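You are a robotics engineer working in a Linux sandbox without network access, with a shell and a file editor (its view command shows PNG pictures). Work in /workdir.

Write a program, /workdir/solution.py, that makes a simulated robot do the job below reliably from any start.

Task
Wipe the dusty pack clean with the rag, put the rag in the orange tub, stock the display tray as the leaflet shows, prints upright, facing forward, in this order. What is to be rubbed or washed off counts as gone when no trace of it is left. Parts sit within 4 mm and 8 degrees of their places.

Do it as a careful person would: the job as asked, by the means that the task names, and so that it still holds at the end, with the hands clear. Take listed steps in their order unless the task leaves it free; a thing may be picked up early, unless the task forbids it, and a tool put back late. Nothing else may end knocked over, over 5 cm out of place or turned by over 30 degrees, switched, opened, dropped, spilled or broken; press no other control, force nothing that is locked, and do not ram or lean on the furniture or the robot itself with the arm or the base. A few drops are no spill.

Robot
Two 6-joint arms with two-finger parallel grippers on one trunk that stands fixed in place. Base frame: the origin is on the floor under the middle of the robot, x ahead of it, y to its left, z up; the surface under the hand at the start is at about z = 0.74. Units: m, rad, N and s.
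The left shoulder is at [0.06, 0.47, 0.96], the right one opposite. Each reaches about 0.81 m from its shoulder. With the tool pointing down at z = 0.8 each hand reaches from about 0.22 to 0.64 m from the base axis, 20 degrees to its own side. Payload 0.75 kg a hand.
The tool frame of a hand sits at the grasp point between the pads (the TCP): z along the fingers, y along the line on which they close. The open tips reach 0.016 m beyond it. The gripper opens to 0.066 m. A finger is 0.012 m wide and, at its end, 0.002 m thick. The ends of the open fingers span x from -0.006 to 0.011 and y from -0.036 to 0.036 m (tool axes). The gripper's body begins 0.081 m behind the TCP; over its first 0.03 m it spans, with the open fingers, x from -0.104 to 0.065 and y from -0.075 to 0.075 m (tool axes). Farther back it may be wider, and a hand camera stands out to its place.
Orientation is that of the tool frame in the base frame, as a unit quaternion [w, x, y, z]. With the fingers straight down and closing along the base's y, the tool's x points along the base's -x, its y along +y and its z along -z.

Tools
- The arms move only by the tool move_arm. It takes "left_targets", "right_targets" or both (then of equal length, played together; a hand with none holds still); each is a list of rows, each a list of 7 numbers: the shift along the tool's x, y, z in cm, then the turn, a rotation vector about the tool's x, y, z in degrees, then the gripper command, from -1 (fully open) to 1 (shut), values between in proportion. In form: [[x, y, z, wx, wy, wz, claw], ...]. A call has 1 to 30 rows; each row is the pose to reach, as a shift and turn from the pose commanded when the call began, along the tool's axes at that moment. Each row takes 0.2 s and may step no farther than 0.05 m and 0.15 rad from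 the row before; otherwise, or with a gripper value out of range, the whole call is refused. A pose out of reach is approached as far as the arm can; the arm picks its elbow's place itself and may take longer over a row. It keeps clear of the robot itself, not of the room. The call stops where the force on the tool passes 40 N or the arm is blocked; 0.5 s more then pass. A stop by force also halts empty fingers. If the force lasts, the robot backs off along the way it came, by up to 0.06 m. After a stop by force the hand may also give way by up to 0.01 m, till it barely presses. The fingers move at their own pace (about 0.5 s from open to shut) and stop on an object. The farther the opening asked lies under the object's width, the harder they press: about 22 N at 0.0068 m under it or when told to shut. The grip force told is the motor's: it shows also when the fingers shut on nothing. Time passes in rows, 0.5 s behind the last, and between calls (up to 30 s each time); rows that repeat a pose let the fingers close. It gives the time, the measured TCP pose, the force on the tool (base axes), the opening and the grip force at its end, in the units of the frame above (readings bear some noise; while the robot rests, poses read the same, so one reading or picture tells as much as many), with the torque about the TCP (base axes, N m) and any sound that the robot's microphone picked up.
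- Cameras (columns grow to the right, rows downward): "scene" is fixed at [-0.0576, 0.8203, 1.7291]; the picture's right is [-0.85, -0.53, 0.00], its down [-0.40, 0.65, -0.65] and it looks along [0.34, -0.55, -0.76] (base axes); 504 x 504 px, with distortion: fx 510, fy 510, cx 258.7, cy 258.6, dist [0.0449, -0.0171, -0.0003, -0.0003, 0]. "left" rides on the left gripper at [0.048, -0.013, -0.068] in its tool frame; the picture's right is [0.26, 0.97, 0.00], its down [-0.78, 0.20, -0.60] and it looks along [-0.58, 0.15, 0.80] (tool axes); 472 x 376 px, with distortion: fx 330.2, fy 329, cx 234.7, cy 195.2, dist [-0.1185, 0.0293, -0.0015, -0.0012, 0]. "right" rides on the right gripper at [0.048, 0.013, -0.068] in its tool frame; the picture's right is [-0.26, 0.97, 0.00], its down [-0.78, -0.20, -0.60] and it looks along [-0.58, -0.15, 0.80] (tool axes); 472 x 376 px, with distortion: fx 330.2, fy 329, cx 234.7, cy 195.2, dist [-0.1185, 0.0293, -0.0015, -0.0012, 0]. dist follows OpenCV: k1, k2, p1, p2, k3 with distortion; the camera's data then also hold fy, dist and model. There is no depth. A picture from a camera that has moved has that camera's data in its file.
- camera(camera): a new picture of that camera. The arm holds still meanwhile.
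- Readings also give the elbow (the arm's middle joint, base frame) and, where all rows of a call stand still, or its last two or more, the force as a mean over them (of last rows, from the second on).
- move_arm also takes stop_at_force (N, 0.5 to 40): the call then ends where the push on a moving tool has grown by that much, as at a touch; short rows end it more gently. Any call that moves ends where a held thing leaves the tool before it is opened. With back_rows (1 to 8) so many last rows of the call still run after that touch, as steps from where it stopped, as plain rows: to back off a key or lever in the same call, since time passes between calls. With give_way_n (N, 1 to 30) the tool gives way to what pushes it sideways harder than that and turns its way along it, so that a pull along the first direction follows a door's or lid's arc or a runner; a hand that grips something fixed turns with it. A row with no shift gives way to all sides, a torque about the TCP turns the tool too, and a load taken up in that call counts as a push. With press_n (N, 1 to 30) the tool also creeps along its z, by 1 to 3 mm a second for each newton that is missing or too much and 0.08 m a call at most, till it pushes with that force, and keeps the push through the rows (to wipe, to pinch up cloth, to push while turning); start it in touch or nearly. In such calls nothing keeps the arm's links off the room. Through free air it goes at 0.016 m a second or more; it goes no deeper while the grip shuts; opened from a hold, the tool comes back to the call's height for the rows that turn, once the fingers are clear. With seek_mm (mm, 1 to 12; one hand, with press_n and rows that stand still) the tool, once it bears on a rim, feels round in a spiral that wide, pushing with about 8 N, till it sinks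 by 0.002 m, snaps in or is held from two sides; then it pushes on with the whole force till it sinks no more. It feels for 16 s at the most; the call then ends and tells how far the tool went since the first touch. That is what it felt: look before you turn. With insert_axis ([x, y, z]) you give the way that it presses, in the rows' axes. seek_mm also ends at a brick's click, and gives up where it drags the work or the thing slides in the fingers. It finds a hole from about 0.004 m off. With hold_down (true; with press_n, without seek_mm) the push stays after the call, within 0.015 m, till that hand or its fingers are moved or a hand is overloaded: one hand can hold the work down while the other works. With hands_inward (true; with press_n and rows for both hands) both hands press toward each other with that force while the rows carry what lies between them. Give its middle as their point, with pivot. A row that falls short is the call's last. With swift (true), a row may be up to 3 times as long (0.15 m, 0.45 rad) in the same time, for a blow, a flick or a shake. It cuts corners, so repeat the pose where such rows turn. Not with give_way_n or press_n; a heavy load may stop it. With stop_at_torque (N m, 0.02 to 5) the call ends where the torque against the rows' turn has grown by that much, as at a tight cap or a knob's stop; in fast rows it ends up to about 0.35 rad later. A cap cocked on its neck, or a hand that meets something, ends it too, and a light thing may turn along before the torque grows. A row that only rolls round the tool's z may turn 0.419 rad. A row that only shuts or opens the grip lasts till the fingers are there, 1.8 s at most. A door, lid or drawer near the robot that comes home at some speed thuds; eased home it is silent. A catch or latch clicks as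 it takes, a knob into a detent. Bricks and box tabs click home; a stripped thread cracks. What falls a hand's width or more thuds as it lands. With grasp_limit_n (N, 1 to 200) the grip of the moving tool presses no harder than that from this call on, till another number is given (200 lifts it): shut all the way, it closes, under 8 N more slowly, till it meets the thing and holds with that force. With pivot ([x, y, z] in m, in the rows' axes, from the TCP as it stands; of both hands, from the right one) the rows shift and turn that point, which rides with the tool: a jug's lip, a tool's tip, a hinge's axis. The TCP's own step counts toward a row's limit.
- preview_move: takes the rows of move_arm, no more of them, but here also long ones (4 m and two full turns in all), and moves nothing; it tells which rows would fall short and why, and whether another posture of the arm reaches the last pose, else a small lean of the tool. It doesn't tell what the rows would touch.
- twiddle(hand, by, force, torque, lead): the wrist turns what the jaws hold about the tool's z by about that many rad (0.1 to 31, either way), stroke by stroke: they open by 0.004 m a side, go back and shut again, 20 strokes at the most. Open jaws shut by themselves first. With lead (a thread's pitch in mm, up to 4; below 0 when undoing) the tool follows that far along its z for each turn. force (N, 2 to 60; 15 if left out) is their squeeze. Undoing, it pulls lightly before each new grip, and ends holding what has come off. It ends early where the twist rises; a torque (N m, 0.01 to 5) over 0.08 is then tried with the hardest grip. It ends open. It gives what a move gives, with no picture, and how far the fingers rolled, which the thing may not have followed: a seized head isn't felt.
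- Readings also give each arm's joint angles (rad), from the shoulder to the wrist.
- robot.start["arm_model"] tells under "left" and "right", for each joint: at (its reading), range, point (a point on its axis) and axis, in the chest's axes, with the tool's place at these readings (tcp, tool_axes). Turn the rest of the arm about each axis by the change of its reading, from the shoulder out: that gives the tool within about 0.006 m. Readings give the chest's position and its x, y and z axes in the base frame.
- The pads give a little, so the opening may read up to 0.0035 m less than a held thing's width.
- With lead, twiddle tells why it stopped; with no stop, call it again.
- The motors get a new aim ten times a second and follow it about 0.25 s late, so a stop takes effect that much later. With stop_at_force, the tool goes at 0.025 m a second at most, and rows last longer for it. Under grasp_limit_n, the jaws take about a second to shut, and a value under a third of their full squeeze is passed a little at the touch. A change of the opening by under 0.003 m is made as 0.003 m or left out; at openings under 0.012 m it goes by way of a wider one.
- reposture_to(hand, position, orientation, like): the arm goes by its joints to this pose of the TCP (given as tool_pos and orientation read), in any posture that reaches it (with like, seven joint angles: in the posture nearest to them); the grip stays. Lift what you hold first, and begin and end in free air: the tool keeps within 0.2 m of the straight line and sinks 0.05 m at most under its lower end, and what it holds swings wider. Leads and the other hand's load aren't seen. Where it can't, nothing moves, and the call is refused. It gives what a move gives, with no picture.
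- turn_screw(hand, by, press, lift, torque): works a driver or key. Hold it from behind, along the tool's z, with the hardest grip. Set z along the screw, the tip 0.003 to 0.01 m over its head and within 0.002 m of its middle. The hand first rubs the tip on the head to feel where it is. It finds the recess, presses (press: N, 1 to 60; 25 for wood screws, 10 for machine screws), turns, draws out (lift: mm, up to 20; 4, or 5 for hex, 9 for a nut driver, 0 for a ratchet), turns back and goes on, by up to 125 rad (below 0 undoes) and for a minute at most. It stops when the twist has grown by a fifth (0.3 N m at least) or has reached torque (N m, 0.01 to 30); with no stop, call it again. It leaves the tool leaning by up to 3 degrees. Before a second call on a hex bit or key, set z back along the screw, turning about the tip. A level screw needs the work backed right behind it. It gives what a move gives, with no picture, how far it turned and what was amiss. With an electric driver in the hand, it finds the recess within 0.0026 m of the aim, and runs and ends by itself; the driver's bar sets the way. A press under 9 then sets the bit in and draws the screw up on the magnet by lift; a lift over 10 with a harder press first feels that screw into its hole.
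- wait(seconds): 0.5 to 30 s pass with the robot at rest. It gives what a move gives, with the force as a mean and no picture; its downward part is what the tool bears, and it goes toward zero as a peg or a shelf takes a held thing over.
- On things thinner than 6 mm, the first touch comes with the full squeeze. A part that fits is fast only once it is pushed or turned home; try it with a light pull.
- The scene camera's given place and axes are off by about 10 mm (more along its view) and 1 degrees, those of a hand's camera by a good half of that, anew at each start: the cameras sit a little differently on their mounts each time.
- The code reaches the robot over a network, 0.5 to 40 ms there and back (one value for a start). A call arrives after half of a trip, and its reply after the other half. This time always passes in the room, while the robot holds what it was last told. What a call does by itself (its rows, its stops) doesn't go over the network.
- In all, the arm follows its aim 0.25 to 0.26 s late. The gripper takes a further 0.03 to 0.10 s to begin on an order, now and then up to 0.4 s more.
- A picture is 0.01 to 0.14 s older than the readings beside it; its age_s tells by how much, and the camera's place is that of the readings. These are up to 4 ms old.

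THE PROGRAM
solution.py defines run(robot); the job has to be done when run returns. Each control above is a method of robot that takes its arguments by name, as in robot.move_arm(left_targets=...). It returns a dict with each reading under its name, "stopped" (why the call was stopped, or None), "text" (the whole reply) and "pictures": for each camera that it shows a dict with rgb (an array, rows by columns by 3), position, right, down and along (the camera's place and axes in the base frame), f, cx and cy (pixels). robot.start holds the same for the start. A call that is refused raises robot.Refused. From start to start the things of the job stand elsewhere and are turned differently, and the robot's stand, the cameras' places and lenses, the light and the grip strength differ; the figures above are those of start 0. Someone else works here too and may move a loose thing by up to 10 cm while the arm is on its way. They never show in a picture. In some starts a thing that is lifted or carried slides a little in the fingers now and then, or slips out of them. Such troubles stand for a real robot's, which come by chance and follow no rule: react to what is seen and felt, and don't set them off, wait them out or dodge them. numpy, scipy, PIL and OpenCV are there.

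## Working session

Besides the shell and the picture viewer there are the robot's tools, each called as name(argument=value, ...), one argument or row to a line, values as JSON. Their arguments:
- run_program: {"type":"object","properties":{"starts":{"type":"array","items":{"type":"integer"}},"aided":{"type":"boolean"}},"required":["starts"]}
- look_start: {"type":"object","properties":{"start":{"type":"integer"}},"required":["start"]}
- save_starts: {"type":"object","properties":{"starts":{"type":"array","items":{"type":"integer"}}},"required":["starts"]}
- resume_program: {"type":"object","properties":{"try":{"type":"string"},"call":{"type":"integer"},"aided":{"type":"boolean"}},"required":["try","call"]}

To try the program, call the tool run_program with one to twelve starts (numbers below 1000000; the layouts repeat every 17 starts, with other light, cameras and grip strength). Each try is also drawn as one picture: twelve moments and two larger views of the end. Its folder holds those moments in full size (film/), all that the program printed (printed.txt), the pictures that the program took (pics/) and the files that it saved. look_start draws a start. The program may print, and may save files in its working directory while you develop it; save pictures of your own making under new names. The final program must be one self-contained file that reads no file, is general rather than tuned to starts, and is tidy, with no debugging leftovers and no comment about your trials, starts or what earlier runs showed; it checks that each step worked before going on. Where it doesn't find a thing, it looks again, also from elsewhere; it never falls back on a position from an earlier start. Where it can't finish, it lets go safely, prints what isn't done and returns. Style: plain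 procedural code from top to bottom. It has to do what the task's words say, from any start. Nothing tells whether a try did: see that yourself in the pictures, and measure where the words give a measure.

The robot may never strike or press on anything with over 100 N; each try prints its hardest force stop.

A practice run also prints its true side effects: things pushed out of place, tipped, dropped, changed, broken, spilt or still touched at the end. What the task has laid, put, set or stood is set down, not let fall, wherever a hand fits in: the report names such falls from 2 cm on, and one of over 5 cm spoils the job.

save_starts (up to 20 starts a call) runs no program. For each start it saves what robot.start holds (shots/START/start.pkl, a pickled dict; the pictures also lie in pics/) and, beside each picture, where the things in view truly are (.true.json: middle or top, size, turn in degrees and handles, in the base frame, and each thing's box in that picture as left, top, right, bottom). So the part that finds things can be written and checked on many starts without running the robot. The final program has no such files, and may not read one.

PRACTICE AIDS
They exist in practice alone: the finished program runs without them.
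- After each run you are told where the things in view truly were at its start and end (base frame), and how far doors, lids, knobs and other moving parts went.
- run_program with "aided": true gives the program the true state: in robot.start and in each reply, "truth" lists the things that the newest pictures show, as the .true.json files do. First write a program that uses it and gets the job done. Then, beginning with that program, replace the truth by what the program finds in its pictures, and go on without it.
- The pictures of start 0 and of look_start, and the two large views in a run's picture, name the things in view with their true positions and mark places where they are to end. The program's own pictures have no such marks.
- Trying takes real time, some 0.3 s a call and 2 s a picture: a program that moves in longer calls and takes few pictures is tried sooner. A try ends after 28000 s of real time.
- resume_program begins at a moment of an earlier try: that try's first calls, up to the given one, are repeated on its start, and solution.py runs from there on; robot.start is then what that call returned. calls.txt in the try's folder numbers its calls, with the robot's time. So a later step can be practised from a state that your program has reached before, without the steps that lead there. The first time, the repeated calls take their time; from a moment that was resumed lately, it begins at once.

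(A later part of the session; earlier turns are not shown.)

```bash
cd /workdir && cat src/s4_motion.py src/s5_find.py
```

```text
# ---------------------------------------------------------------- room for the arms

def skin(x0, x1, y0, y1, z0, z1, gap=14):
    """Points on a box given in mm."""
    axes = [np.linspace(a, b, int(np.ceil((b - a) / gap)) + 1) for a, b in ((x0, x1), (y0, y1), (z0, z1))]
    grid = np.stack(np.meshgrid(*axes), -1).reshape(-1, 3)
    return grid[((grid == (x0, y0, z0)) | (grid == (x1, y1, z1))).any(1)] / 1000


BODY = {hand: np.vstack([skin(-20, 20, -75, 75, -112, -81), skin(-106, -50, -23, 23, -150, -108),
                         skin(30, 64, -13 * side - 12, -13 * side + 12, -88, -64),
                         skin(-32, 32, -28, 28, -215, -81, 20)]) for hand, side in SIDE.items()}
FINGER = np.array([(x, y, z) for z in (16, 8, 0, -10, -22, -36, -50, -66, -80) for t in [min(16 - z, 80) / 46]
                   for x in (-1.5 - 16 * t, 3.5 - 3 * t, 8.6 + 9.3 * t) for y in (4.3 * t, 1.6 + 20 * t)]) / 1000


def true_tool(hand, q):
    M = chain(hand, q + joint_errors(hand, gravity_torques(hand, q)))[0]
    return where(hand + " base") @ M @ nudge(S.x[S.things[hand].at])


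def angles_for(hand, M, near=None):
    """Motor angles that truly bring the tool to M, or None."""
    q = solve(hand, inv(where(hand + " base")) @ M @ inv(nudge(S.x[S.things[hand].at])), near)
    if q is not None:
        q = q - joint_errors(hand, gravity_torques(hand, q))
        if (q > LOWEST + 0.04).all() and (q < HIGHEST - 0.02).all() and 0.42 < q[2] < 2.85 and q[4] > 0.12:
            return q
    return None


def hand_points(hand, opening, load=True):
    """Points, in the tool's frame, on the hand and on what it holds."""
    points = [BODY[hand]] + [(FINGER + (0, opening / 2, 0)) * (1, side, 1) for side in (-1, 1)]
    for name in family(hand) if load else []:
        if name not in fingers(hand):
            points.append(apply(where(name, hand), S.things[name].form.skin))
    return np.vstack(points)


def obstacles(hand, skip=(), arms=True):
    """What stands in this hand's way: the things it does not hold, and the other arm."""
    things = [(inv(where(name)), S.things[name].form) for name in family_of_all()
              if name not in (*skip, *fingers(OTHER[hand])) and not rides_with(name, hand)]
    return things, arm_points(OTHER[hand], S.q[OTHER[hand]], S.opening[OTHER[hand]]) if arms else None


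def arm_points(hand, q, opening):
    """Points on a hand, and points along the middle of its arm's links."""
    joints = chain(hand, q)[1]
    return (apply(true_tool(hand, q), hand_points(hand, opening, False)),
            np.vstack([np.linspace(joints[0], joints[2], 9), np.linspace(joints[2], joints[4], 11)]))


def clearance(hand, q, points, around, close=0.0):
    """The least distance of the hand and forearm from the table and the obstacles.

    The ends of the fingers may come closer than the rest by that much."""
    things, other = around
    joints = chain(hand, q)[1]
    X = np.vstack([apply(true_tool(hand, q), points), np.linspace(joints[2], joints[4], 11)])
    thick = np.r_[-close * (points[:, 2] > -0.04), np.full(11, 0.04)]
    least = min((X[:, 2] - thick).min() - S.floor, cdist(X[:-11], np.linspace(joints[0], joints[2], 7)).min() - 0.05)
    for into, form in things:
        local = apply(into, X)
        near = norm(local - form.middle, axis=1) - thick < form.radius + min(least, 0.04)
        if near.any():
            gaps = (form.solid[..., :3] @ local[near].T + form.solid[..., 3:]).max(1).min(0)
            least = min(least, (gaps - thick[near]).min())
    if other:
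        least = min(least, (cdist(X, other[1]).min(1) - thick).min() - 0.04)
        if norm(X.mean(0) - other[0].mean(0)) < 0.5:
            least = min(least, (cdist(X, other[0]).min(1) - thick).min() - 0.003)
    return least


# ---------------------------------------------------------------- moving

SAG = np.array([0, 2.7, 3, 14, 11, 0]) / 1000
FRICTION = np.array([5, 3, 2.5, 2.3, 1.8, 5]) / 1000
LOADED_FRICTION = np.array([0, 1.2, 1.3, 0, 0, 0]) / 1000


def aim_for(hand, q):
    """The angles to command so that the soft joints come to rest at q."""
    load = gravity_torques(hand, q)
    return q - SAG * load + S.heading[hand] * (FRICTION + LOADED_FRICTION * abs(load)) + S.trim[hand]


def take_control(hand):
    """Command the pose the hand is in, so that the command is known."""
    S.goal[hand], S.heading[hand], S.trim[hand] = S.q[hand].copy(), np.zeros(6), np.zeros(6)
    aim = aim_for(hand, S.q[hand])
    S.aim[hand] = chain(hand, aim)[0]
    try:
        note_reply(S.robot.reposture_to(hand=hand, position=S.aim[hand][:3, 3].tolist(),
                                        orientation=to_quaternion(S.aim[hand]), like=np.insert(aim, 2, 0).tolist()))
        S.adrift.discard(hand)
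    except S.robot.Refused:
        S.adrift.add(hand)


def send(hand, aims, grips=None, **options):
    """Play tool poses as rows, cut to the size and number that a call takes."""
    rows, last = [], S.aim[hand]
    for aim, opening in zip(aims, grips or [S.grip[hand]] * len(aims)):
        d = nudge_of(inv(last) @ aim)
        count = int(max(norm(d[:3]) / 0.048, norm(d[3:]) / 0.14)) + 1
        rows += [(last @ nudge(d * (k + 1) / count), opening) for k in range(count)]
        last = aim
    while rows:
        targets = []
        while rows and len(targets) < 30:
            d = nudge_of(inv(S.aim[hand]) @ rows[0][0])
            if norm(d[3:]) > 2.8:
                break
            last, S.grip[hand] = rows.pop(0)
            targets.append([*(d[:3] * 100).tolist(), *(d[3:] / DEG).tolist(), 1 - S.grip[hand] / 0.033])
        reply = S.robot.move_arm(**{hand + "_targets": targets}, **options)
        S.aim[hand] = last
        note_reply(reply)
        if reply["stopped"] or "out of reach" in reply["text"]:
            take_control(hand)
            if "left the tool" in reply["text"]:
                raise Dropped(hand)
            raise Trouble(f"the {hand} arm stopped: {reply['stopped'] or 'out of reach'}")
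    if hand in S.adrift:
        take_control(hand)


def follow(hand, path, opening=None):
    """Run through motor angles, one set a row."""
    aims = []
    for q in path:
        step = q - S.goal[hand]
        S.heading[hand] = np.clip(S.heading[hand] + step / 0.0015, -1, 1)
        S.trim[hand] *= np.exp(-abs(step).sum() / 0.3)
        S.goal[hand] = q
        aims.append(chain(hand, aim_for(hand, q))[0])
    send(hand, aims, None if opening is None else [opening] * len(aims))


def set_grip(hand, opening):
    send(hand, [S.aim[hand]] * 2, [opening] * 2)


def pinch(hand, force):
    """Shut the fingers with at most that force; gives the opening they stop at."""
    send(hand, [S.aim[hand]] * 2, [0] * 2, grasp_limit_n=force)
    return S.opening[hand]


def line(hand, goal, speed, start=None):
    """Motor angles along a straight line of the tool, or None where it leaves the reach."""
    q = S.goal[hand] if start is None else start
    A = true_tool(hand, q)
    d = nudge_of(inv(A) @ goal)
    count = int(max(norm(d[:3]), 0.25 * norm(d[3:])) / (0.2 * speed)) + 1
    path = [q]
    for k in range(count):
        q = angles_for(hand, A @ nudge(d * (k + 1) / count), q)
        if q is None or abs(q - path[-1]).max() > 0.5:
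            return None
        path.append(q)
    return path[1:]


def glide(hand, goals, speed=0.06, opening=None):
    """Move the tool in straight lines through true poses."""
    path = [S.goal[hand]]
    for goal in goals:
        part = line(hand, goal, speed, path[-1])
        if part is None:
            raise Trouble(f"the {hand} arm cannot reach that far")
        path += part
    follow(hand, path[1:], opening)


def settle(hand, goal, point=(0, 0, 0), within=0.0012, tries=4):
    """Correct the joints until a point that rides with the tool is where the goal puts it."""
    for k in range(tries + 1):
        miss = norm(apply(where(hand), point) - apply(goal, point))
        q = angles_for(hand, goal, S.goal[hand])
        if miss < within or k == tries or q is None:
            return miss
        error = q - S.q[hand]
        reverse = (error * S.heading[hand] < 0) & (abs(error) > 0.002)
        S.heading[hand] = np.where(reverse, np.sign(error), S.heading[hand])
        S.trim[hand] += np.clip(np.where(reverse, 0.3, 0.7) * (S.goal[hand] - S.q[hand]), -0.015, 0.015)
        S.goal[hand] = q
        send(hand, [chain(hand, aim_for(hand, q))[0]])


def swing(corners):
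    """Motor angles along straight lines in joint space, gentle at the ends of each."""
    path = []
    for a, b in zip(corners, corners[1:]):
        count = int(max(abs(b - a)[:3].max() / 0.055, abs(b - a)[3:].sum() / 0.12)) + 1
        path += [a + (b - a) * (k + 1) / count for k in range(count)]
    return path


def route(hand, q, opening=None, margin=0.02):
    """A clear way to these motor angles, over the things if need be; None if there is none."""
    start = S.goal[hand]
    points = hand_points(hand, max(S.opening[hand], opening or 0))
    around = obstacles(hand)
    ends = [clearance(hand, end, points, around) - 0.002 for end in (start, q)]
    up, fold = np.array([0, -1, 0, 0, 1, 0]), np.array([0, -1, 0.8, 0, 0.2, 0])
    for rise in [up * 0, up * 0.1, up * 0.2, fold * 0.3, up * 0.35, fold * 0.3 + up * 0.2, up * 0.5, fold * 0.6 + up * 0.3]:
        lifted = [np.clip(end + rise, LOWEST + 0.1, HIGHEST - 0.05) for end in (start, q)]
        path = swing([start, *lifted, q] if rise.any() else [start, q])
        for k, step in enumerate(path):
            need = min(margin, ends[0] + 0.04 * abs(step - start).max(), ends[1] + 0.04 * abs(step - q).max())
            if clearance(hand, step, points, around) < need:
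                break
        else:
            return path
    return None


def travel(hand, M, opening=None):
    q = angles_for(hand, M)
    for margin in (0.02, 0.012, 0.005) if q is not None else ():
        path = route(hand, q, opening, margin)
        if path:
            return follow(hand, path, opening)
    raise Trouble(f"no clear way for the {hand} arm")


def park(hand):
    travel(hand, shift(0.33, 0.47 * SIDE[hand], 1.06) @ DOWN)


def slant(azimuth, dip):
    """The direction with that bearing, that many degrees below the level."""
    return np.array([np.cos(azimuth) * np.cos(dip * DEG), np.sin(azimuth) * np.cos(dip * DEG), -np.sin(dip * DEG)])


def strain(q):
    """How awkward a posture is."""
    return (4 * max(0.9 - q[2], 0) + 2 * max(0.5 - q[4], 0) + 2 * max(q[4] - 1.9, 0)
            + max(abs(q[3]) - 1.0, 0) + 2 * max(abs(q[5]) - 2.4, 0))


def aim_camera(hand, target, distance, direction, opening=0.066):
    """Bring the hand's camera to see the target along that direction, clear of the fingers."""
    C = where(hand + " camera", hand)
    sight = C[:3, :3] @ unit(np.array([0, -0.2 if opening > 0.05 else -0.33, 1]))
    axis = np.cross(sight, direction)
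    level = turn(unit(axis) * np.arctan2(norm(axis), sight @ direction))
    choices = []
    for roll in np.arange(0, 360, 15) * DEG:
        R = turn(direction * roll) @ level
        q = angles_for(hand, pose(target - distance * direction - R @ C[:3, 3], R))
        if q is not None:
            choices.append((strain(q) + 0.25 * abs(q - S.goal[hand]).sum() + 2 * R[2, 2], tuple(q)))
    points, around = hand_points(hand, opening), obstacles(hand)
    for _, q in sorted(choices)[:8]:
        if clearance(hand, np.array(q), points, around) > 0.025:
            path = route(hand, np.array(q), opening)
            if path:
                follow(hand, path + path[-1:], opening if opening > 0.05 else None)
                return True
    return False



# ---------------------------------------------------------------- finding the things

ANY_YAW, FACING = np.arange(0, 360, 7.5), np.arange(-135, -44, 3)
STANDING = {  # the hand that looks, from how far, yaws to try, turns that look alike, outline samples needed
    "tray": ("right", 0.33, ANY_YAW, (0, 90, 180, 270), 100),
    "blue rack": ("right", 0.28, ANY_YAW, (0, 180), 70),
    "purple rack": ("right", 0.28, ANY_YAW, (0, 180), 70),
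    "block": ("right", 0.3, FACING, (0,), 25),
    "tub": ("left", 0.28, ANY_YAW[:12], (0,), 60),
    "carton": ("left", 0.33, np.arange(-130, -25, 1.5), (0,), 60),
}
PACKS = [f"pack {k}" for k in range(8)]
CARDS = {"sign": ("red", 90, 65, 100, 150), "purple ticket": ("cool", -100, 28, 25, 60),
         "blue ticket": ("cool", -20, 28, 25, 60)}
TABLE_MIDDLE, TABLE_HALF = (0.52, -0.11), (0.32, 0.6)
SWEEP = {"left": [(0.54, 0.2), (0.35, 0.3), (0.6, 0.42), (0.5, 0.0)],
         "right": [(0.35, -0.38), (0.48, -0.12), (0.56, -0.4), (0.45, -0.62), (0.33, -0.15)]}
LIKELY = 0.05


def slot(k, x=0.0):
    """How a pack rests in the k-th slot from the front of a rack, or of the carton's lane at x."""
    return shift(x, 0.036 * k - 0.0444, 0.0622) @ rx(-15.5 * DEG)


def list_things():
    """Enter every thing of the job with its shape, none of them found yet."""
    holders = [box(x - 12, x + 12, -4, 4, 12, 33) for _, x, *_ in CARDS.values()]
    forms = {"tray": tray_shape(), "tub": tub_shape(), "leaflet": leaflet_shape(),
             "blue rack": shape("blue", rack_parts()), "purple rack": shape("purple", rack_parts()),
             "block": shape(None, [], [box(-120, 120, -30, 30, 0, 12)] + holders),
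             "carton": shape(None, [], rack_parts(-50) + rack_parts(50))}
    for name, form in forms.items():
        enter(name, None, on_table(*TABLE_MIDDLE, 0), np.zeros(6), form)
    for k, name in enumerate(PACKS):
        enter(name, "carton", slot(k % 4, 0.05 if k > 3 else -0.05),
              spread_of((0.001, 0.0007, 0.0003), (1, 0.3, 0.5)), pack_shape())
    for name, (colour, x, *size) in CARDS.items():
        enter(name, "block", shift(x / 1000, 0, 0.015), spread_of(0.0006, (2, 1, 1.5)), card_shape(colour, *size))
    for name in forms:
        mark(name, False)


def mark(root, known):
    for name, thing in S.things.items():
        if rides_with(name, root):
            thing.known = known


def members(root):
    """The parts of a thing, itself among them, whose outlines can be fitted."""
    return [name for name, thing in S.things.items() if rides_with(name, root) and thing.form and thing.form.outlined]


def put(name, x, y, yaw, spread):
    enter(name, None, on_table(x, y, yaw), spread)
    mark(name, True)


def middle_of(name):
    return np.mean([apply(where(member), S.things[member].form.middle) for member in members(name)], 0)


def seek(view, name, reach, yaws, cell):
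    """The score, place and yaw of a standing thing's best match in a view."""
    if name == "carton":
        return search(view, name, members(name), reach, yaws * DEG, 0.002)[0]
    return search(view, name, members(name)[:1], reach, yaws * DEG, cell)[0]


def guess(view, name, reach, yaws):
    """Move a lost thing to its likeliest place in this view; gives how likely that is."""
    score, x, y, yaw = seek(view, name, reach, yaws, 0.006)
    if score > LIKELY:
        put(name, x, y, yaw, flat(0.03, 10))
        mark(name, False)
    return score


def acquire(view, name, reach=0.15):
    """Seek a thing round its supposed place, and fit each of the poses that look alike."""
    _, _, yaws, alike, least = STANDING[name]
    _, x, y, yaw = seek(view, name, reach, yaws, 0.003)
    memory, fits = remember(), []
    for turned in alike:
        put(name, x, y, yaw + turned * DEG, flat(0.04, 20))
        spans = [5, 5, 4, 4, 3, 3, 3] if name == "carton" else [14, 14, 10, 10, 7, 7, 5, 5, 3, 3, 3]
        fits.append((lock_on(view, name, members(name), least, spans), remember()))
        restore(memory)
    score, fitted = max(fits, key=lambda fit: fit[0])
    if score:
        restore(fitted)
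    return score


def look(hand, name, turned=0, dip=62, farther=1.0, target=None):
    """Aim a hand's camera at a thing, about along its bearing from the shoulder, and take a picture."""
    target = middle_of(name) if target is None else target
    bearing = np.arctan2(*(target - SHOULDER[hand])[1::-1])
    if name == "carton":
        bearing, dip = 0.7 * wrap(yaw_of(where(name)) + np.pi / 2) - 0.2, dip - 12
    distance = STANDING[name][1] * farther if name in STANDING else 0.28 * farther
    for more, steeper, scale in ((0, 0, 1), (0, -14, 1.1), (0, 15, 1), (25, -5, 1.1), (-25, -5, 1.1), (0, 27, 1.2), (0, -22, 1.4)):
        if aim_camera(hand, target, distance * scale, slant(bearing + (turned + more) * DEG, dip + steeper)):
            break
    return snap(hand)


def find(name, seen_before=True):
    """Find a standing thing afresh: where it was last seen, by the scene camera, or by sweeping the table."""
    hand, _, yaws, _, _ = STANDING[name]
    hints = ["last seen"] * seen_before + ["scene"] * (name not in ("block", "carton")) + SWEEP[hand]
    S.floor = TABLE + 0.15
    try:
        for hint in hints:
            mark(name, False)
            if hint != "last seen":
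                put(name, *(TABLE_MIDDLE if hint == "scene" else hint), -np.pi / 2, flat(0.1, 30))
                mark(name, False)
                view = snap("scene") if hint == "scene" else look(hand, name, 0, 66, 1.3, np.array([*hint, 0.8]))
                if guess(view, name, TABLE_HALF if hint == "scene" else 0.3, yaws) < LIKELY:
                    continue
            for turned in (0, -30, 30):
                view = look(hand, name, turned)
                if acquire(view, name):
                    return study(view, [name])
                if guess(view, name, 0.2, yaws) < LIKELY:
                    break
    finally:
        S.floor = TABLE + 0.15 * (not all(S.things[other].known for other in STANDING))
    raise Trouble(f"the {name} is nowhere to be seen")


def study(view, skip=()):
    """Fit all standing things that show; gives the names of those that fit."""
    return [name for name in STANDING if name in skip or (S.things[name].known and S.things[name].parent is None
            and lock_on(view, name, members(name), STANDING[name][4] / 2))]


def check(name, hand=None, turned=0, dip=62):
    """Look at a standing thing, and find it again if it is no longer where it was."""
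    if not members(name):
        return
    view = look(hand or STANDING[name][0], name, turned, dip)
    if lock_on(view, name, members(name), STANDING[name][4] / 2):
        study(view, [name])
    else:
        find(name)


def find_leaflet(view):
    mark("leaflet", guess(view, "leaflet", TABLE_HALF, FACING) > 0.4)


def survey(start):
    """Learn how cameras and joints are off, and where everything stands."""
    list_things()
    S.floor = TABLE + 0.15
    find_leaflet(view_of("scene", start["pictures"]["scene"]))
    for hand in SIDE:
        adjust(view_of(hand, start["pictures"][hand]), fingers(hand), [40, 40, 30, 20, 14, 10, 6, 4, 3, 3])
        take_control(hand)
    for hand in SIDE:
        park(hand)
    for name in STANDING:
        if name == "carton":
            park("right")
            for turned, dip in ((0, 55), (-35, 48), (30, 48)):
                check("tray", "left", turned, dip)
        find(name, False)
        check(name, turned=30, dip=52)
    park("left")
    view = snap("scene")
    if study(view):
        find_leaflet(view)
    S.home = {name: where(name) for name in STANDING}
```

```bash
cd /workdir && cat src/s6_grip.py src/s7_wipe.py
```

```text
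# ---------------------------------------------------------------- ways to take hold

TIP = np.array([0.0035, 0, 0.016])
REACH = 0.594
LANES = {"purple": -0.052, "blue": 0.052}


def grasp(point, lean=0, pitch=0, flip=0):
    """A tool pose, in a thing's frame, with the fingertips at that point and closing along its y.

    The hand leans so many degrees to the thing's right, and pitches so many to its front."""
    return pose(point) @ rx(pitch * DEG) @ ry(lean * DEG) @ DOWN @ rz(flip * np.pi) @ pose(-TIP)


def rack_grasps():
    """Across two neighbouring fins."""
    return [(abs(lean) / 50 + abs(pitch + 4) / 25, grasp((0, y, 0.039), lean, pitch, flip))
            for y in (-0.016, 0.02) for lean in range(-50, 51, 10) for pitch in (4, -4, -14) for flip in (0, 1)]


def pack_grasps(hand):
    """By the upper corner on the hand's own side, which leaves the other corner to the other hand."""
    side = -SIDE[hand]
    return [(abs(lean - 35) / 30 + (pitch / 16) ** 2, grasp((0.016 * side, 0, 0.032), lean * side, pitch, flip))
            for lean in (25, 35, 45, 55, 62) for pitch in (0, 8, 15, 22) for flip in (0, 1)]


def card_grasps(name):
    top = CARDS[name][-1] / 1000
    aside = 0.03 * (name == "sign")
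    return [(abs(lean) / 50, grasp((aside * np.sin(lean * DEG), 0, top - 0.018), lean, 0, flip))
            for lean in range(-30, 61, 10) for flip in (0, 1)]


def rim_grasps():
    """On the tray's rim, along its flaring wall and away from its sockets."""
    sides = ((0.098, (0,)), (0.112, (-0.07, 0, 0.07)), (0.098, (-0.07, 0.07)), (0.112, (-0.07, 0, 0.07)))
    places = [rz(k * np.pi / 2) @ shift(x, -reach) for k, (reach, spots) in enumerate(sides) for x in spots]
    return [(abs(lean) / 50 + norm(place[:2, 3]) * 10, place @ grasp((0, 0, 0.034), lean, 13, flip))
            for place in places for lean in (-30, -15, 0, 15, 30, 45) for flip in (0, 1)]


def fin_grasps():
    """Across the two front fins of the carton's left lane."""
    return [(abs(lean) / 100 + abs(pitch + 4) / 25 + abs(x) * 10, grasp((x, -0.052, 0.039), lean, pitch, flip))
            for x in (-0.06, -0.075) for lean in range(-65, -30, 10) for pitch in (4, -4, -14) for flip in (0, 1)]


def burden(hand, poses):
    """The worst strain over tool poses; infinite if one is out of reach."""
    worst = 0
    for M in poses:
        q = angles_for(hand, M)
        if q is None:
            return np.inf
        worst = max(worst, strain(q))
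    return worst


def room(hand, poses, opening, around):
    points = hand_points(hand, opening, False)
    return min(clearance(hand, angles_for(hand, M), points, around, 0.008) for M in poses)


def ranked(hand, grasps, places, opening, skip=()):
    """The grasps that serve at all these poses of a thing, the best first."""
    around = obstacles(hand, skip, False)
    options = [(cost + burden(hand, [M @ G for M in places]), G) for cost, G in grasps]
    for cost, G in sorted(options, key=lambda option: option[0]):
        if cost < np.inf and room(hand, [M @ G for M in places], opening, around) > 0.008:
            yield G


def choose(hand, name, grasps, places, opening, skip=()):
    for G in ranked(hand, grasps, places, opening, [name, *skip]):
        return G
    raise Trouble(f"the {hand} hand has no way to hold the {name}")


# ---------------------------------------------------------------- taking, watching and letting go

def root_of(name):
    parent = S.things[name].parent
    return name if parent is None else root_of(parent)


def confirm(view, name):
    """Fit a standing thing; where the view shows that it has been moved, find it and break off."""
    loosen(name, flat(0.0005, 0.3))
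    least = STANDING[name][4] / 2
    if lock_on(view, name, members(name), least):
        return True
    count, share = agreement(view, members(name))
    if count >= least and share < 0.35:
        raise Moved(name)
    return False


def refit(view, name, pivot, least=30):
    """Fit a thing that may have slid or turned about a point, in the plane of the pads."""
    if lock_on(view, name, [name], least):
        return True
    points, _, out = outline(view, name)
    if len(points) < least:
        return False
    colour, to_camera, scores = view.colours[S.things[name].form.colour], where(name, view.camera), []
    slides = np.array([(x, 0, z) for x in np.arange(-5, 6) for z in np.arange(-7, 4)]) * 0.0028
    for tilt in np.array([0, -8, 8, -16, 16]) * DEG:
        for angle in np.arange(-39, 40, 3) * DEG:
            D = pose(pivot) @ rx(tilt) @ ry(angle) @ pose(-pivot)
            inner, outer = (sample(colour, pixels(view, apply(to_camera @ D, points + out * side + slides[:, None])))
                            for side in (-0.0017, 0.0017))
            score = (inner - outer).mean(1)
            scores.append((score.max(), D @ pose(slides[score.argmax()])))
    memory = remember()
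    for _, D in sorted(scores, key=lambda entry: -entry[0])[:5]:
        thing = S.things[name]
        enter(name, thing.parent, where(name, thing.parent) @ D, spread_of((0.004, 0.003, 0.004), (5, 4, 5)))
        if lock_on(view, name, [name], least, [10, 10, 7, 7, 5, 5, 3, 3, 3]):
            return True
        restore(memory)
    return False


def pinch_point(name, hand):
    return apply(where(hand, name), TIP)


def unsettle(name, hand, distance, degrees):
    """A held thing may have shifted and turned about the fingertips."""
    A, at = adjoint(pose(pinch_point(name, hand))), S.things[name].at
    S.P[at, at] += A @ np.diag(spread_of(distance, degrees) ** 2) @ A.T


def face(hand, M, point, flatter=0):
    """Turn the hand's camera to a point in the frame M, from its front and the hand's own side.

    Goes from one standpoint to the next as long as it is asked to."""
    standpoints = [(35, 32, 0.25), (10, 32, 0.25), (50, 32, 0.25), (20, 42, 0.25), (35, 45, 0.27), (60, 25, 0.25),
                   (50, 45, 0.29), (0, 42, 0.25), (-20, 40, 0.25), (-45, 35, 0.27),
                   (45, 28, 0.33), (25, 28, 0.33), (60, 28, 0.34), (45, 22, 0.42), (30, 22, 0.42)]
    for aside, dip, distance in standpoints:
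        if aim_camera(hand, apply(M, point), distance, slant(yaw_of(M) + (90 - SIDE[hand] * aside) * DEG, dip - flatter)):
            yield snap(hand)


def inspect(name, hand, views):
    """Measure, from the next standpoint that serves, how a thing sits in the fingers."""
    for _, view in zip(range(4), views):
        if refit(view, name, pinch_point(name, hand)):
            return view
    raise Trouble(f"the {name} is not seen in the {hand} hand")


def close_on(hand, name, G, force, entry):
    """Move in round a thing, true from the entry pose where the fingers pass its edge, and grip it."""
    glide(hand, [where(name) @ entry])
    settle(hand, where(name) @ entry, TIP, 0.0015, 2)
    glide(hand, [where(name) @ G], 0.04)
    settle(hand, where(name) @ G, TIP, 0.0015, 1)
    return pinch(hand, force)


def seize(name, hand, G, degrees):
    """From now on the thing rides with the fingers, which have centred it between them."""
    aside = (pinch_point(name, hand) - apply(G, TIP))[1]
    enter(name, hand, where(name, hand) @ shift(y=aside), np.zeros(6))
    unsettle(name, hand, (0.0015, 0.0005, 0.0015), degrees)


def tool_for(name, hand, M):
    """The tool pose that brings the held thing to M."""
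    return M @ where(hand, name)


def bring(name, hand, M, point, speed=0.05, within=0.0008, tries=3):
    """Move a held thing straight to M, and true up one of its points."""
    glide(hand, [tool_for(name, hand, M)], speed)
    return settle(hand, tool_for(name, hand, M), apply(where(name, hand), point), within, tries)


def let_go(name, hand, parent, opening, rise):
    set_grip(hand, opening)
    hand_to(name, parent, spread_of(0.001, 1.5))
    glide(hand, [where(name) @ shift(z=rise) @ where(hand, name)])


# ---------------------------------------------------------------- sliding the tray and the carton within reach

SLIDING = {"tray": ("right", rim_grasps, 0.03), "carton": ("left", fin_grasps, 0.064)}


def gap_round(name, M, around):
    """The least distance of a thing at M from the obstacles."""
    X, least = apply(M, S.things[name].form.skin[::3]), np.inf
    for into, form in around:
        local = apply(into, X)
        local = local[norm(local - form.middle, axis=1) < form.radius + 0.03]
        if len(local):
            least = min(least, (form.solid[..., :3] @ local.T + form.solid[..., 3:]).max(1).min())
    return least


def way_to(name, goal):
    return [between(where(name), goal, share) for share in np.linspace(0, 1, 7)]


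def slide(name, goal):
    """Drag a standing thing over the table, then see where it is."""
    hand, grasps, opening = SLIDING[name]
    here, back, around = where(name), shift(z=-0.07), obstacles(hand, arms=False)
    grasps = [(cost, G) for cost, G in grasps() if burden(hand, [here @ G, here @ G @ back, goal @ G @ back]) < np.inf
              and room(hand, [here @ G, here @ G @ back], opening, around) > 0.008]
    G = choose(hand, name, grasps, way_to(name, goal), opening, family(name))
    travel(hand, here @ G @ back, opening)
    confirm(snap(hand), name)
    width = close_on(hand, name, G, 24, G @ shift(z=-0.032))
    note("slide", name, width, show(G), show(inv(here) @ goal))
    if width > 0.002:
        glide(hand, [M @ G for M in way_to(name, goal)[1:]], 0.03)
    M = where(hand) @ inv(G)
    put(name, *M[:2, 3], yaw_of(M), flat(0.006, 4))
    set_grip(hand, opening)
    glide(hand, [where(hand) @ back])
    check(name, hand)
    note("slid", show(inv(goal) @ where(name)))


def stretch(hand, M, tools):
    """How far from the shoulder the wrist is at the farthest of these tool poses on a thing at M."""
    return norm(apply(M, np.array(tools)[:, :3] @ (0, 0, -HAND, 1)) - SHOULDER[hand], axis=1).max()


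def bring_within_reach(name, tools):
    """Slide and turn a thing as little as will do for the hand to reach these tool poses on it."""
    hand = SLIDING[name][0]
    if stretch(hand, where(name), tools) < REACH:
        return
    check(name, hand)
    here, around, options = where(name), obstacles(hand, family(name), False)[0], []
    for dx, dy, angle in np.mgrid[-0.07:0.031:0.01, -0.07:0.071:0.01, -51:52:3].reshape(3, -1).T:
        M = shift(dx, dy) @ here @ rz(angle * DEG)
        options.append((max(stretch(hand, M, tools) - REACH + 0.016, 0) * 100 + (np.hypot(dx, dy) / 0.08) ** 2 + (angle / 50) ** 2, M))
    for _, M in sorted(options, key=lambda option: option[0]):
        if all(gap_round(name, step, around) > 0.012 for step in way_to(name, M)[:1:-1]):
            slide(name, M)
            if stretch(hand, where(name), tools) > max(REACH, stretch(hand, M, tools) + 0.01):
                raise Trouble(f"the {name} has not followed")
            return
    raise Trouble(f"there is no room to move the {name}")


def put_back(name):
    """Slide a thing back to where it stood at first, unless it is close to that."""
    def astray():
        d = nudge_of(inv(S.home[name]) @ where(name))
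        return norm(d[:3]) > 0.03 or norm(d[3:]) > 20 * DEG

    if astray():
        slide(name, S.home[name])
        if astray():
            raise Trouble(f"the {name} is not back in its place")


# ---------------------------------------------------------------- the rag

DUSTY = "pack 4"


def green_patch(view, height=0.012):
    """The points at that height over the table that the rag covers in this view, and whether all of it shows."""
    X = np.stack([*np.mgrid[0.15:0.85:0.003, -0.3:0.62:0.003], np.full((234, 307), TABLE + height)], -1)
    uv = pixels(view, apply(inv(where(view.camera)), X))
    blind = ~in_picture(view, uv, 2) | (sample(view.colours["black"], uv) > 0.8)
    green = (sample(view.colours["green"], uv) > 0.5) & ~blind
    count, labels = cv2.connectedComponents(cv2.morphologyEx(np.uint8(green), cv2.MORPH_CLOSE, np.ones((5, 5))))
    sizes = [(labels == k).sum() * 0.003 ** 2 for k in range(count)]
    fitting = [k for k in range(1, count) if 0.001 < sizes[k] < 0.03]
    if not fitting:
        return None, False
    patch = labels == max(fitting, key=sizes.__getitem__)
    return X[patch], (blind & (cv2.dilate(np.uint8(patch), np.ones((5, 5))) > 0)).sum() < 12


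def find_rag(hint=None):
    """Gives the rag's middle and the bearing of its long side."""
    for hint in [hint, *SWEEP["left"]]:
        points = green_patch(snap("scene"))[0] if hint is None else np.array([[*hint[:2], TABLE]])
        for farther in (1.0, 1.15, 1.4):
            if points is not None:
                points, whole = green_patch(look("left", "rag", 0, 80, farther, points.mean(0)))
                if whole or (points is not None and farther > 1.3):
                    long_side = np.linalg.eigh(np.cov(points[:, :2].T))[1][:, -1]
                    return points.mean(0), np.arctan2(long_side[1], long_side[0])
    raise Trouble("the rag is nowhere to be seen")


def take_rag():
    middle, bearing = find_rag()
    turns = (0, 180, 20, -20, 160, 200, 45, -45, 135, 225, 90, 270)
    grasps = [(2 * abs(np.sin(turned * DEG)), rz(turned * DEG) @ grasp((0, 0, 0.004))) for turned in turns]
    spot = on_table(*middle[:2], bearing - np.pi / 2)
    M = spot @ choose("left", "rag", grasps, [spot @ shift(z=0.012), spot @ shift(z=0.16)], 0.05)
    travel("left", shift(z=0.07) @ M, 0.05)
    points = green_patch(snap("left"))[0]
    if points is None or (norm(points[:, :2] - middle[:2], axis=1) < 0.02).sum() < 70:
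        raise Trouble("the rag has been moved")
    glide("left", [shift(z=0.012) @ M])
    settle("left", shift(z=0.012) @ M, within=0.002, tries=2)
    glide("left", [M], 0.03)
    pinch("left", 200)
    S.rag_held = True
    glide("left", [shift(z=0.17) @ M])
    note("rag lifted")
    if S.opening["left"] < 0.001:
        raise Dropped("left")


def face_of(view, pack):
    """The brightness of a pack's upper front as seen square on, against its mean."""
    z, x = np.mgrid[0.036:-0.008:-0.0005, -0.03:0.03:0.0005]
    X = np.stack([x, np.full(x.shape, -0.007), z], -1)
    face = sample(view.rgb, pixels(view, apply(where(pack, view.camera), X))).mean(2)
    logs = np.log(cv2.GaussianBlur(face, (0, 0), 6) + 10)
    return logs - logs.mean()


def watch_dust():
    """Station the right camera where it sees the dusty pack past the wiping hand."""
    M = where(DUSTY)
    for aside, dip, distance in ((60, 26, 0.32), (65, 20, 0.34), (70, 25, 0.36)):
        if aim_camera("right", apply(M, (0, 0, 0.02)), distance, slant(yaw_of(M) + (90 + aside) * DEG, dip)):
            return
    raise Trouble("the dusty pack cannot be watched")


def see_dust():
    loosen("carton", flat(0.003, 1.2))
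    view = snap("right")
    confirm(view, "carton")
    return face_of(view, DUSTY)


def rubbing(x, z, gap):
    """The tool pose with the fingertips that far off a spot of the pack's bulging front."""
    sunk = 0.25 * max(abs(x) - 0.02, 0) + 0.25 * max(z - 0.03, 0)
    return grasp((x, sunk - 0.009 - gap, z), 0, 65)


def strokes(across):
    xs, zs = np.linspace(-0.03, 0.03, 7), np.linspace(0.042, -0.005, 6)
    if across:
        return [(x, z) for k, z in enumerate(zs) for x in xs[::(-1) ** k * 2]]
    return [(x, z) for k, x in enumerate(xs) for z in zs[[0, 2, 5]][::(-1) ** k]]


def wipe():
    """Rub a little deeper each time, until the pack has had several firm passes and its face changes no more."""
    if not S.rag_held:
        park("right")
        take_rag()
    aside, gap, firm = rubbing(-0.03, 0.04, 0.06), 0.012, 0
    travel("left", shift(z=0.1) @ where(DUSTY) @ aside)
    watch_dust()
    before = see_dust()
    S.dust = before if S.dust is None else S.dust
    glide("left", [where(DUSTY) @ aside], 0.1)
    settle("left", where(DUSTY) @ aside, TIP, 0.0015, 2)
    for passes in range(9):
        stood = where(DUSTY)
        glide("left", [stood @ rubbing(x, z, gap) for x, z in strokes(passes % 2 == 0)] + [stood @ aside])
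        after = see_dust()
        gave = max((inv(stood) @ where(DUSTY))[1, 3], 0)
        change, cleared = (np.percentile(after - earlier, 95) for earlier in (before, S.dust))
        note("wiped", gap, f"{change:.3f} {cleared:.3f}", gave)
        firm += gave > 0.002 or gap < 0.0055 or firm > 0
        if firm >= 4 and change < 0.35 * cleared:
            break
        before, gap = after, max(gap + gave - (0.002 if firm else 0.0035), 0.001)
    else:
        print("The wiping shows no clear end in the pictures.")
    glide("left", [shift(z=0.09) @ where("left")], 0.12)


def rag_in_tub():
    view = look("left", "tub", 0, 85)
    confirm(view, "tub")
    points = green_patch(view, 0.03)[0]
    share = 0 if points is None else (abs(apply(inv(where("tub")), points)[:, :2]).max(1) < 0.08).mean()
    note("rag in tub", str(share))
    return share > 0.97


def put_rag_away():
    """Lay the rag into the tub, drawing it along the diagonal so that it does not heap up against a wall."""
    if not S.rag_held:
        if rag_in_tub():
            return
        take_rag()
    view = snap("scene")
    if not lock_on(view, "tub", ["tub"], 30):
        acquire(view, "tub")
    spots = [where("tub") @ shift(along, along, z) for along, z in ((-0.015, 0.17), (-0.015, 0.09), (0.02, 0.022))]
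    turns = [rz(k * np.pi / 4) @ grasp((0, 0, 0)) for k in range(8)]
    G = choose("left", "rag", [(norm(turn_of(inv(where("left")) @ spots[0] @ G)), G) for G in turns], spots, 0.04)
    travel("left", spots[0] @ G)
    glide("left", [spot @ G for spot in spots[1:]])
    set_grip("left", 0.04)
    S.rag_held = False
    glide("left", [shift(z=0.13) @ spots[-1] @ G], 0.1)
    if not rag_in_tub():
        raise Trouble("the rag is not in the tub")
```

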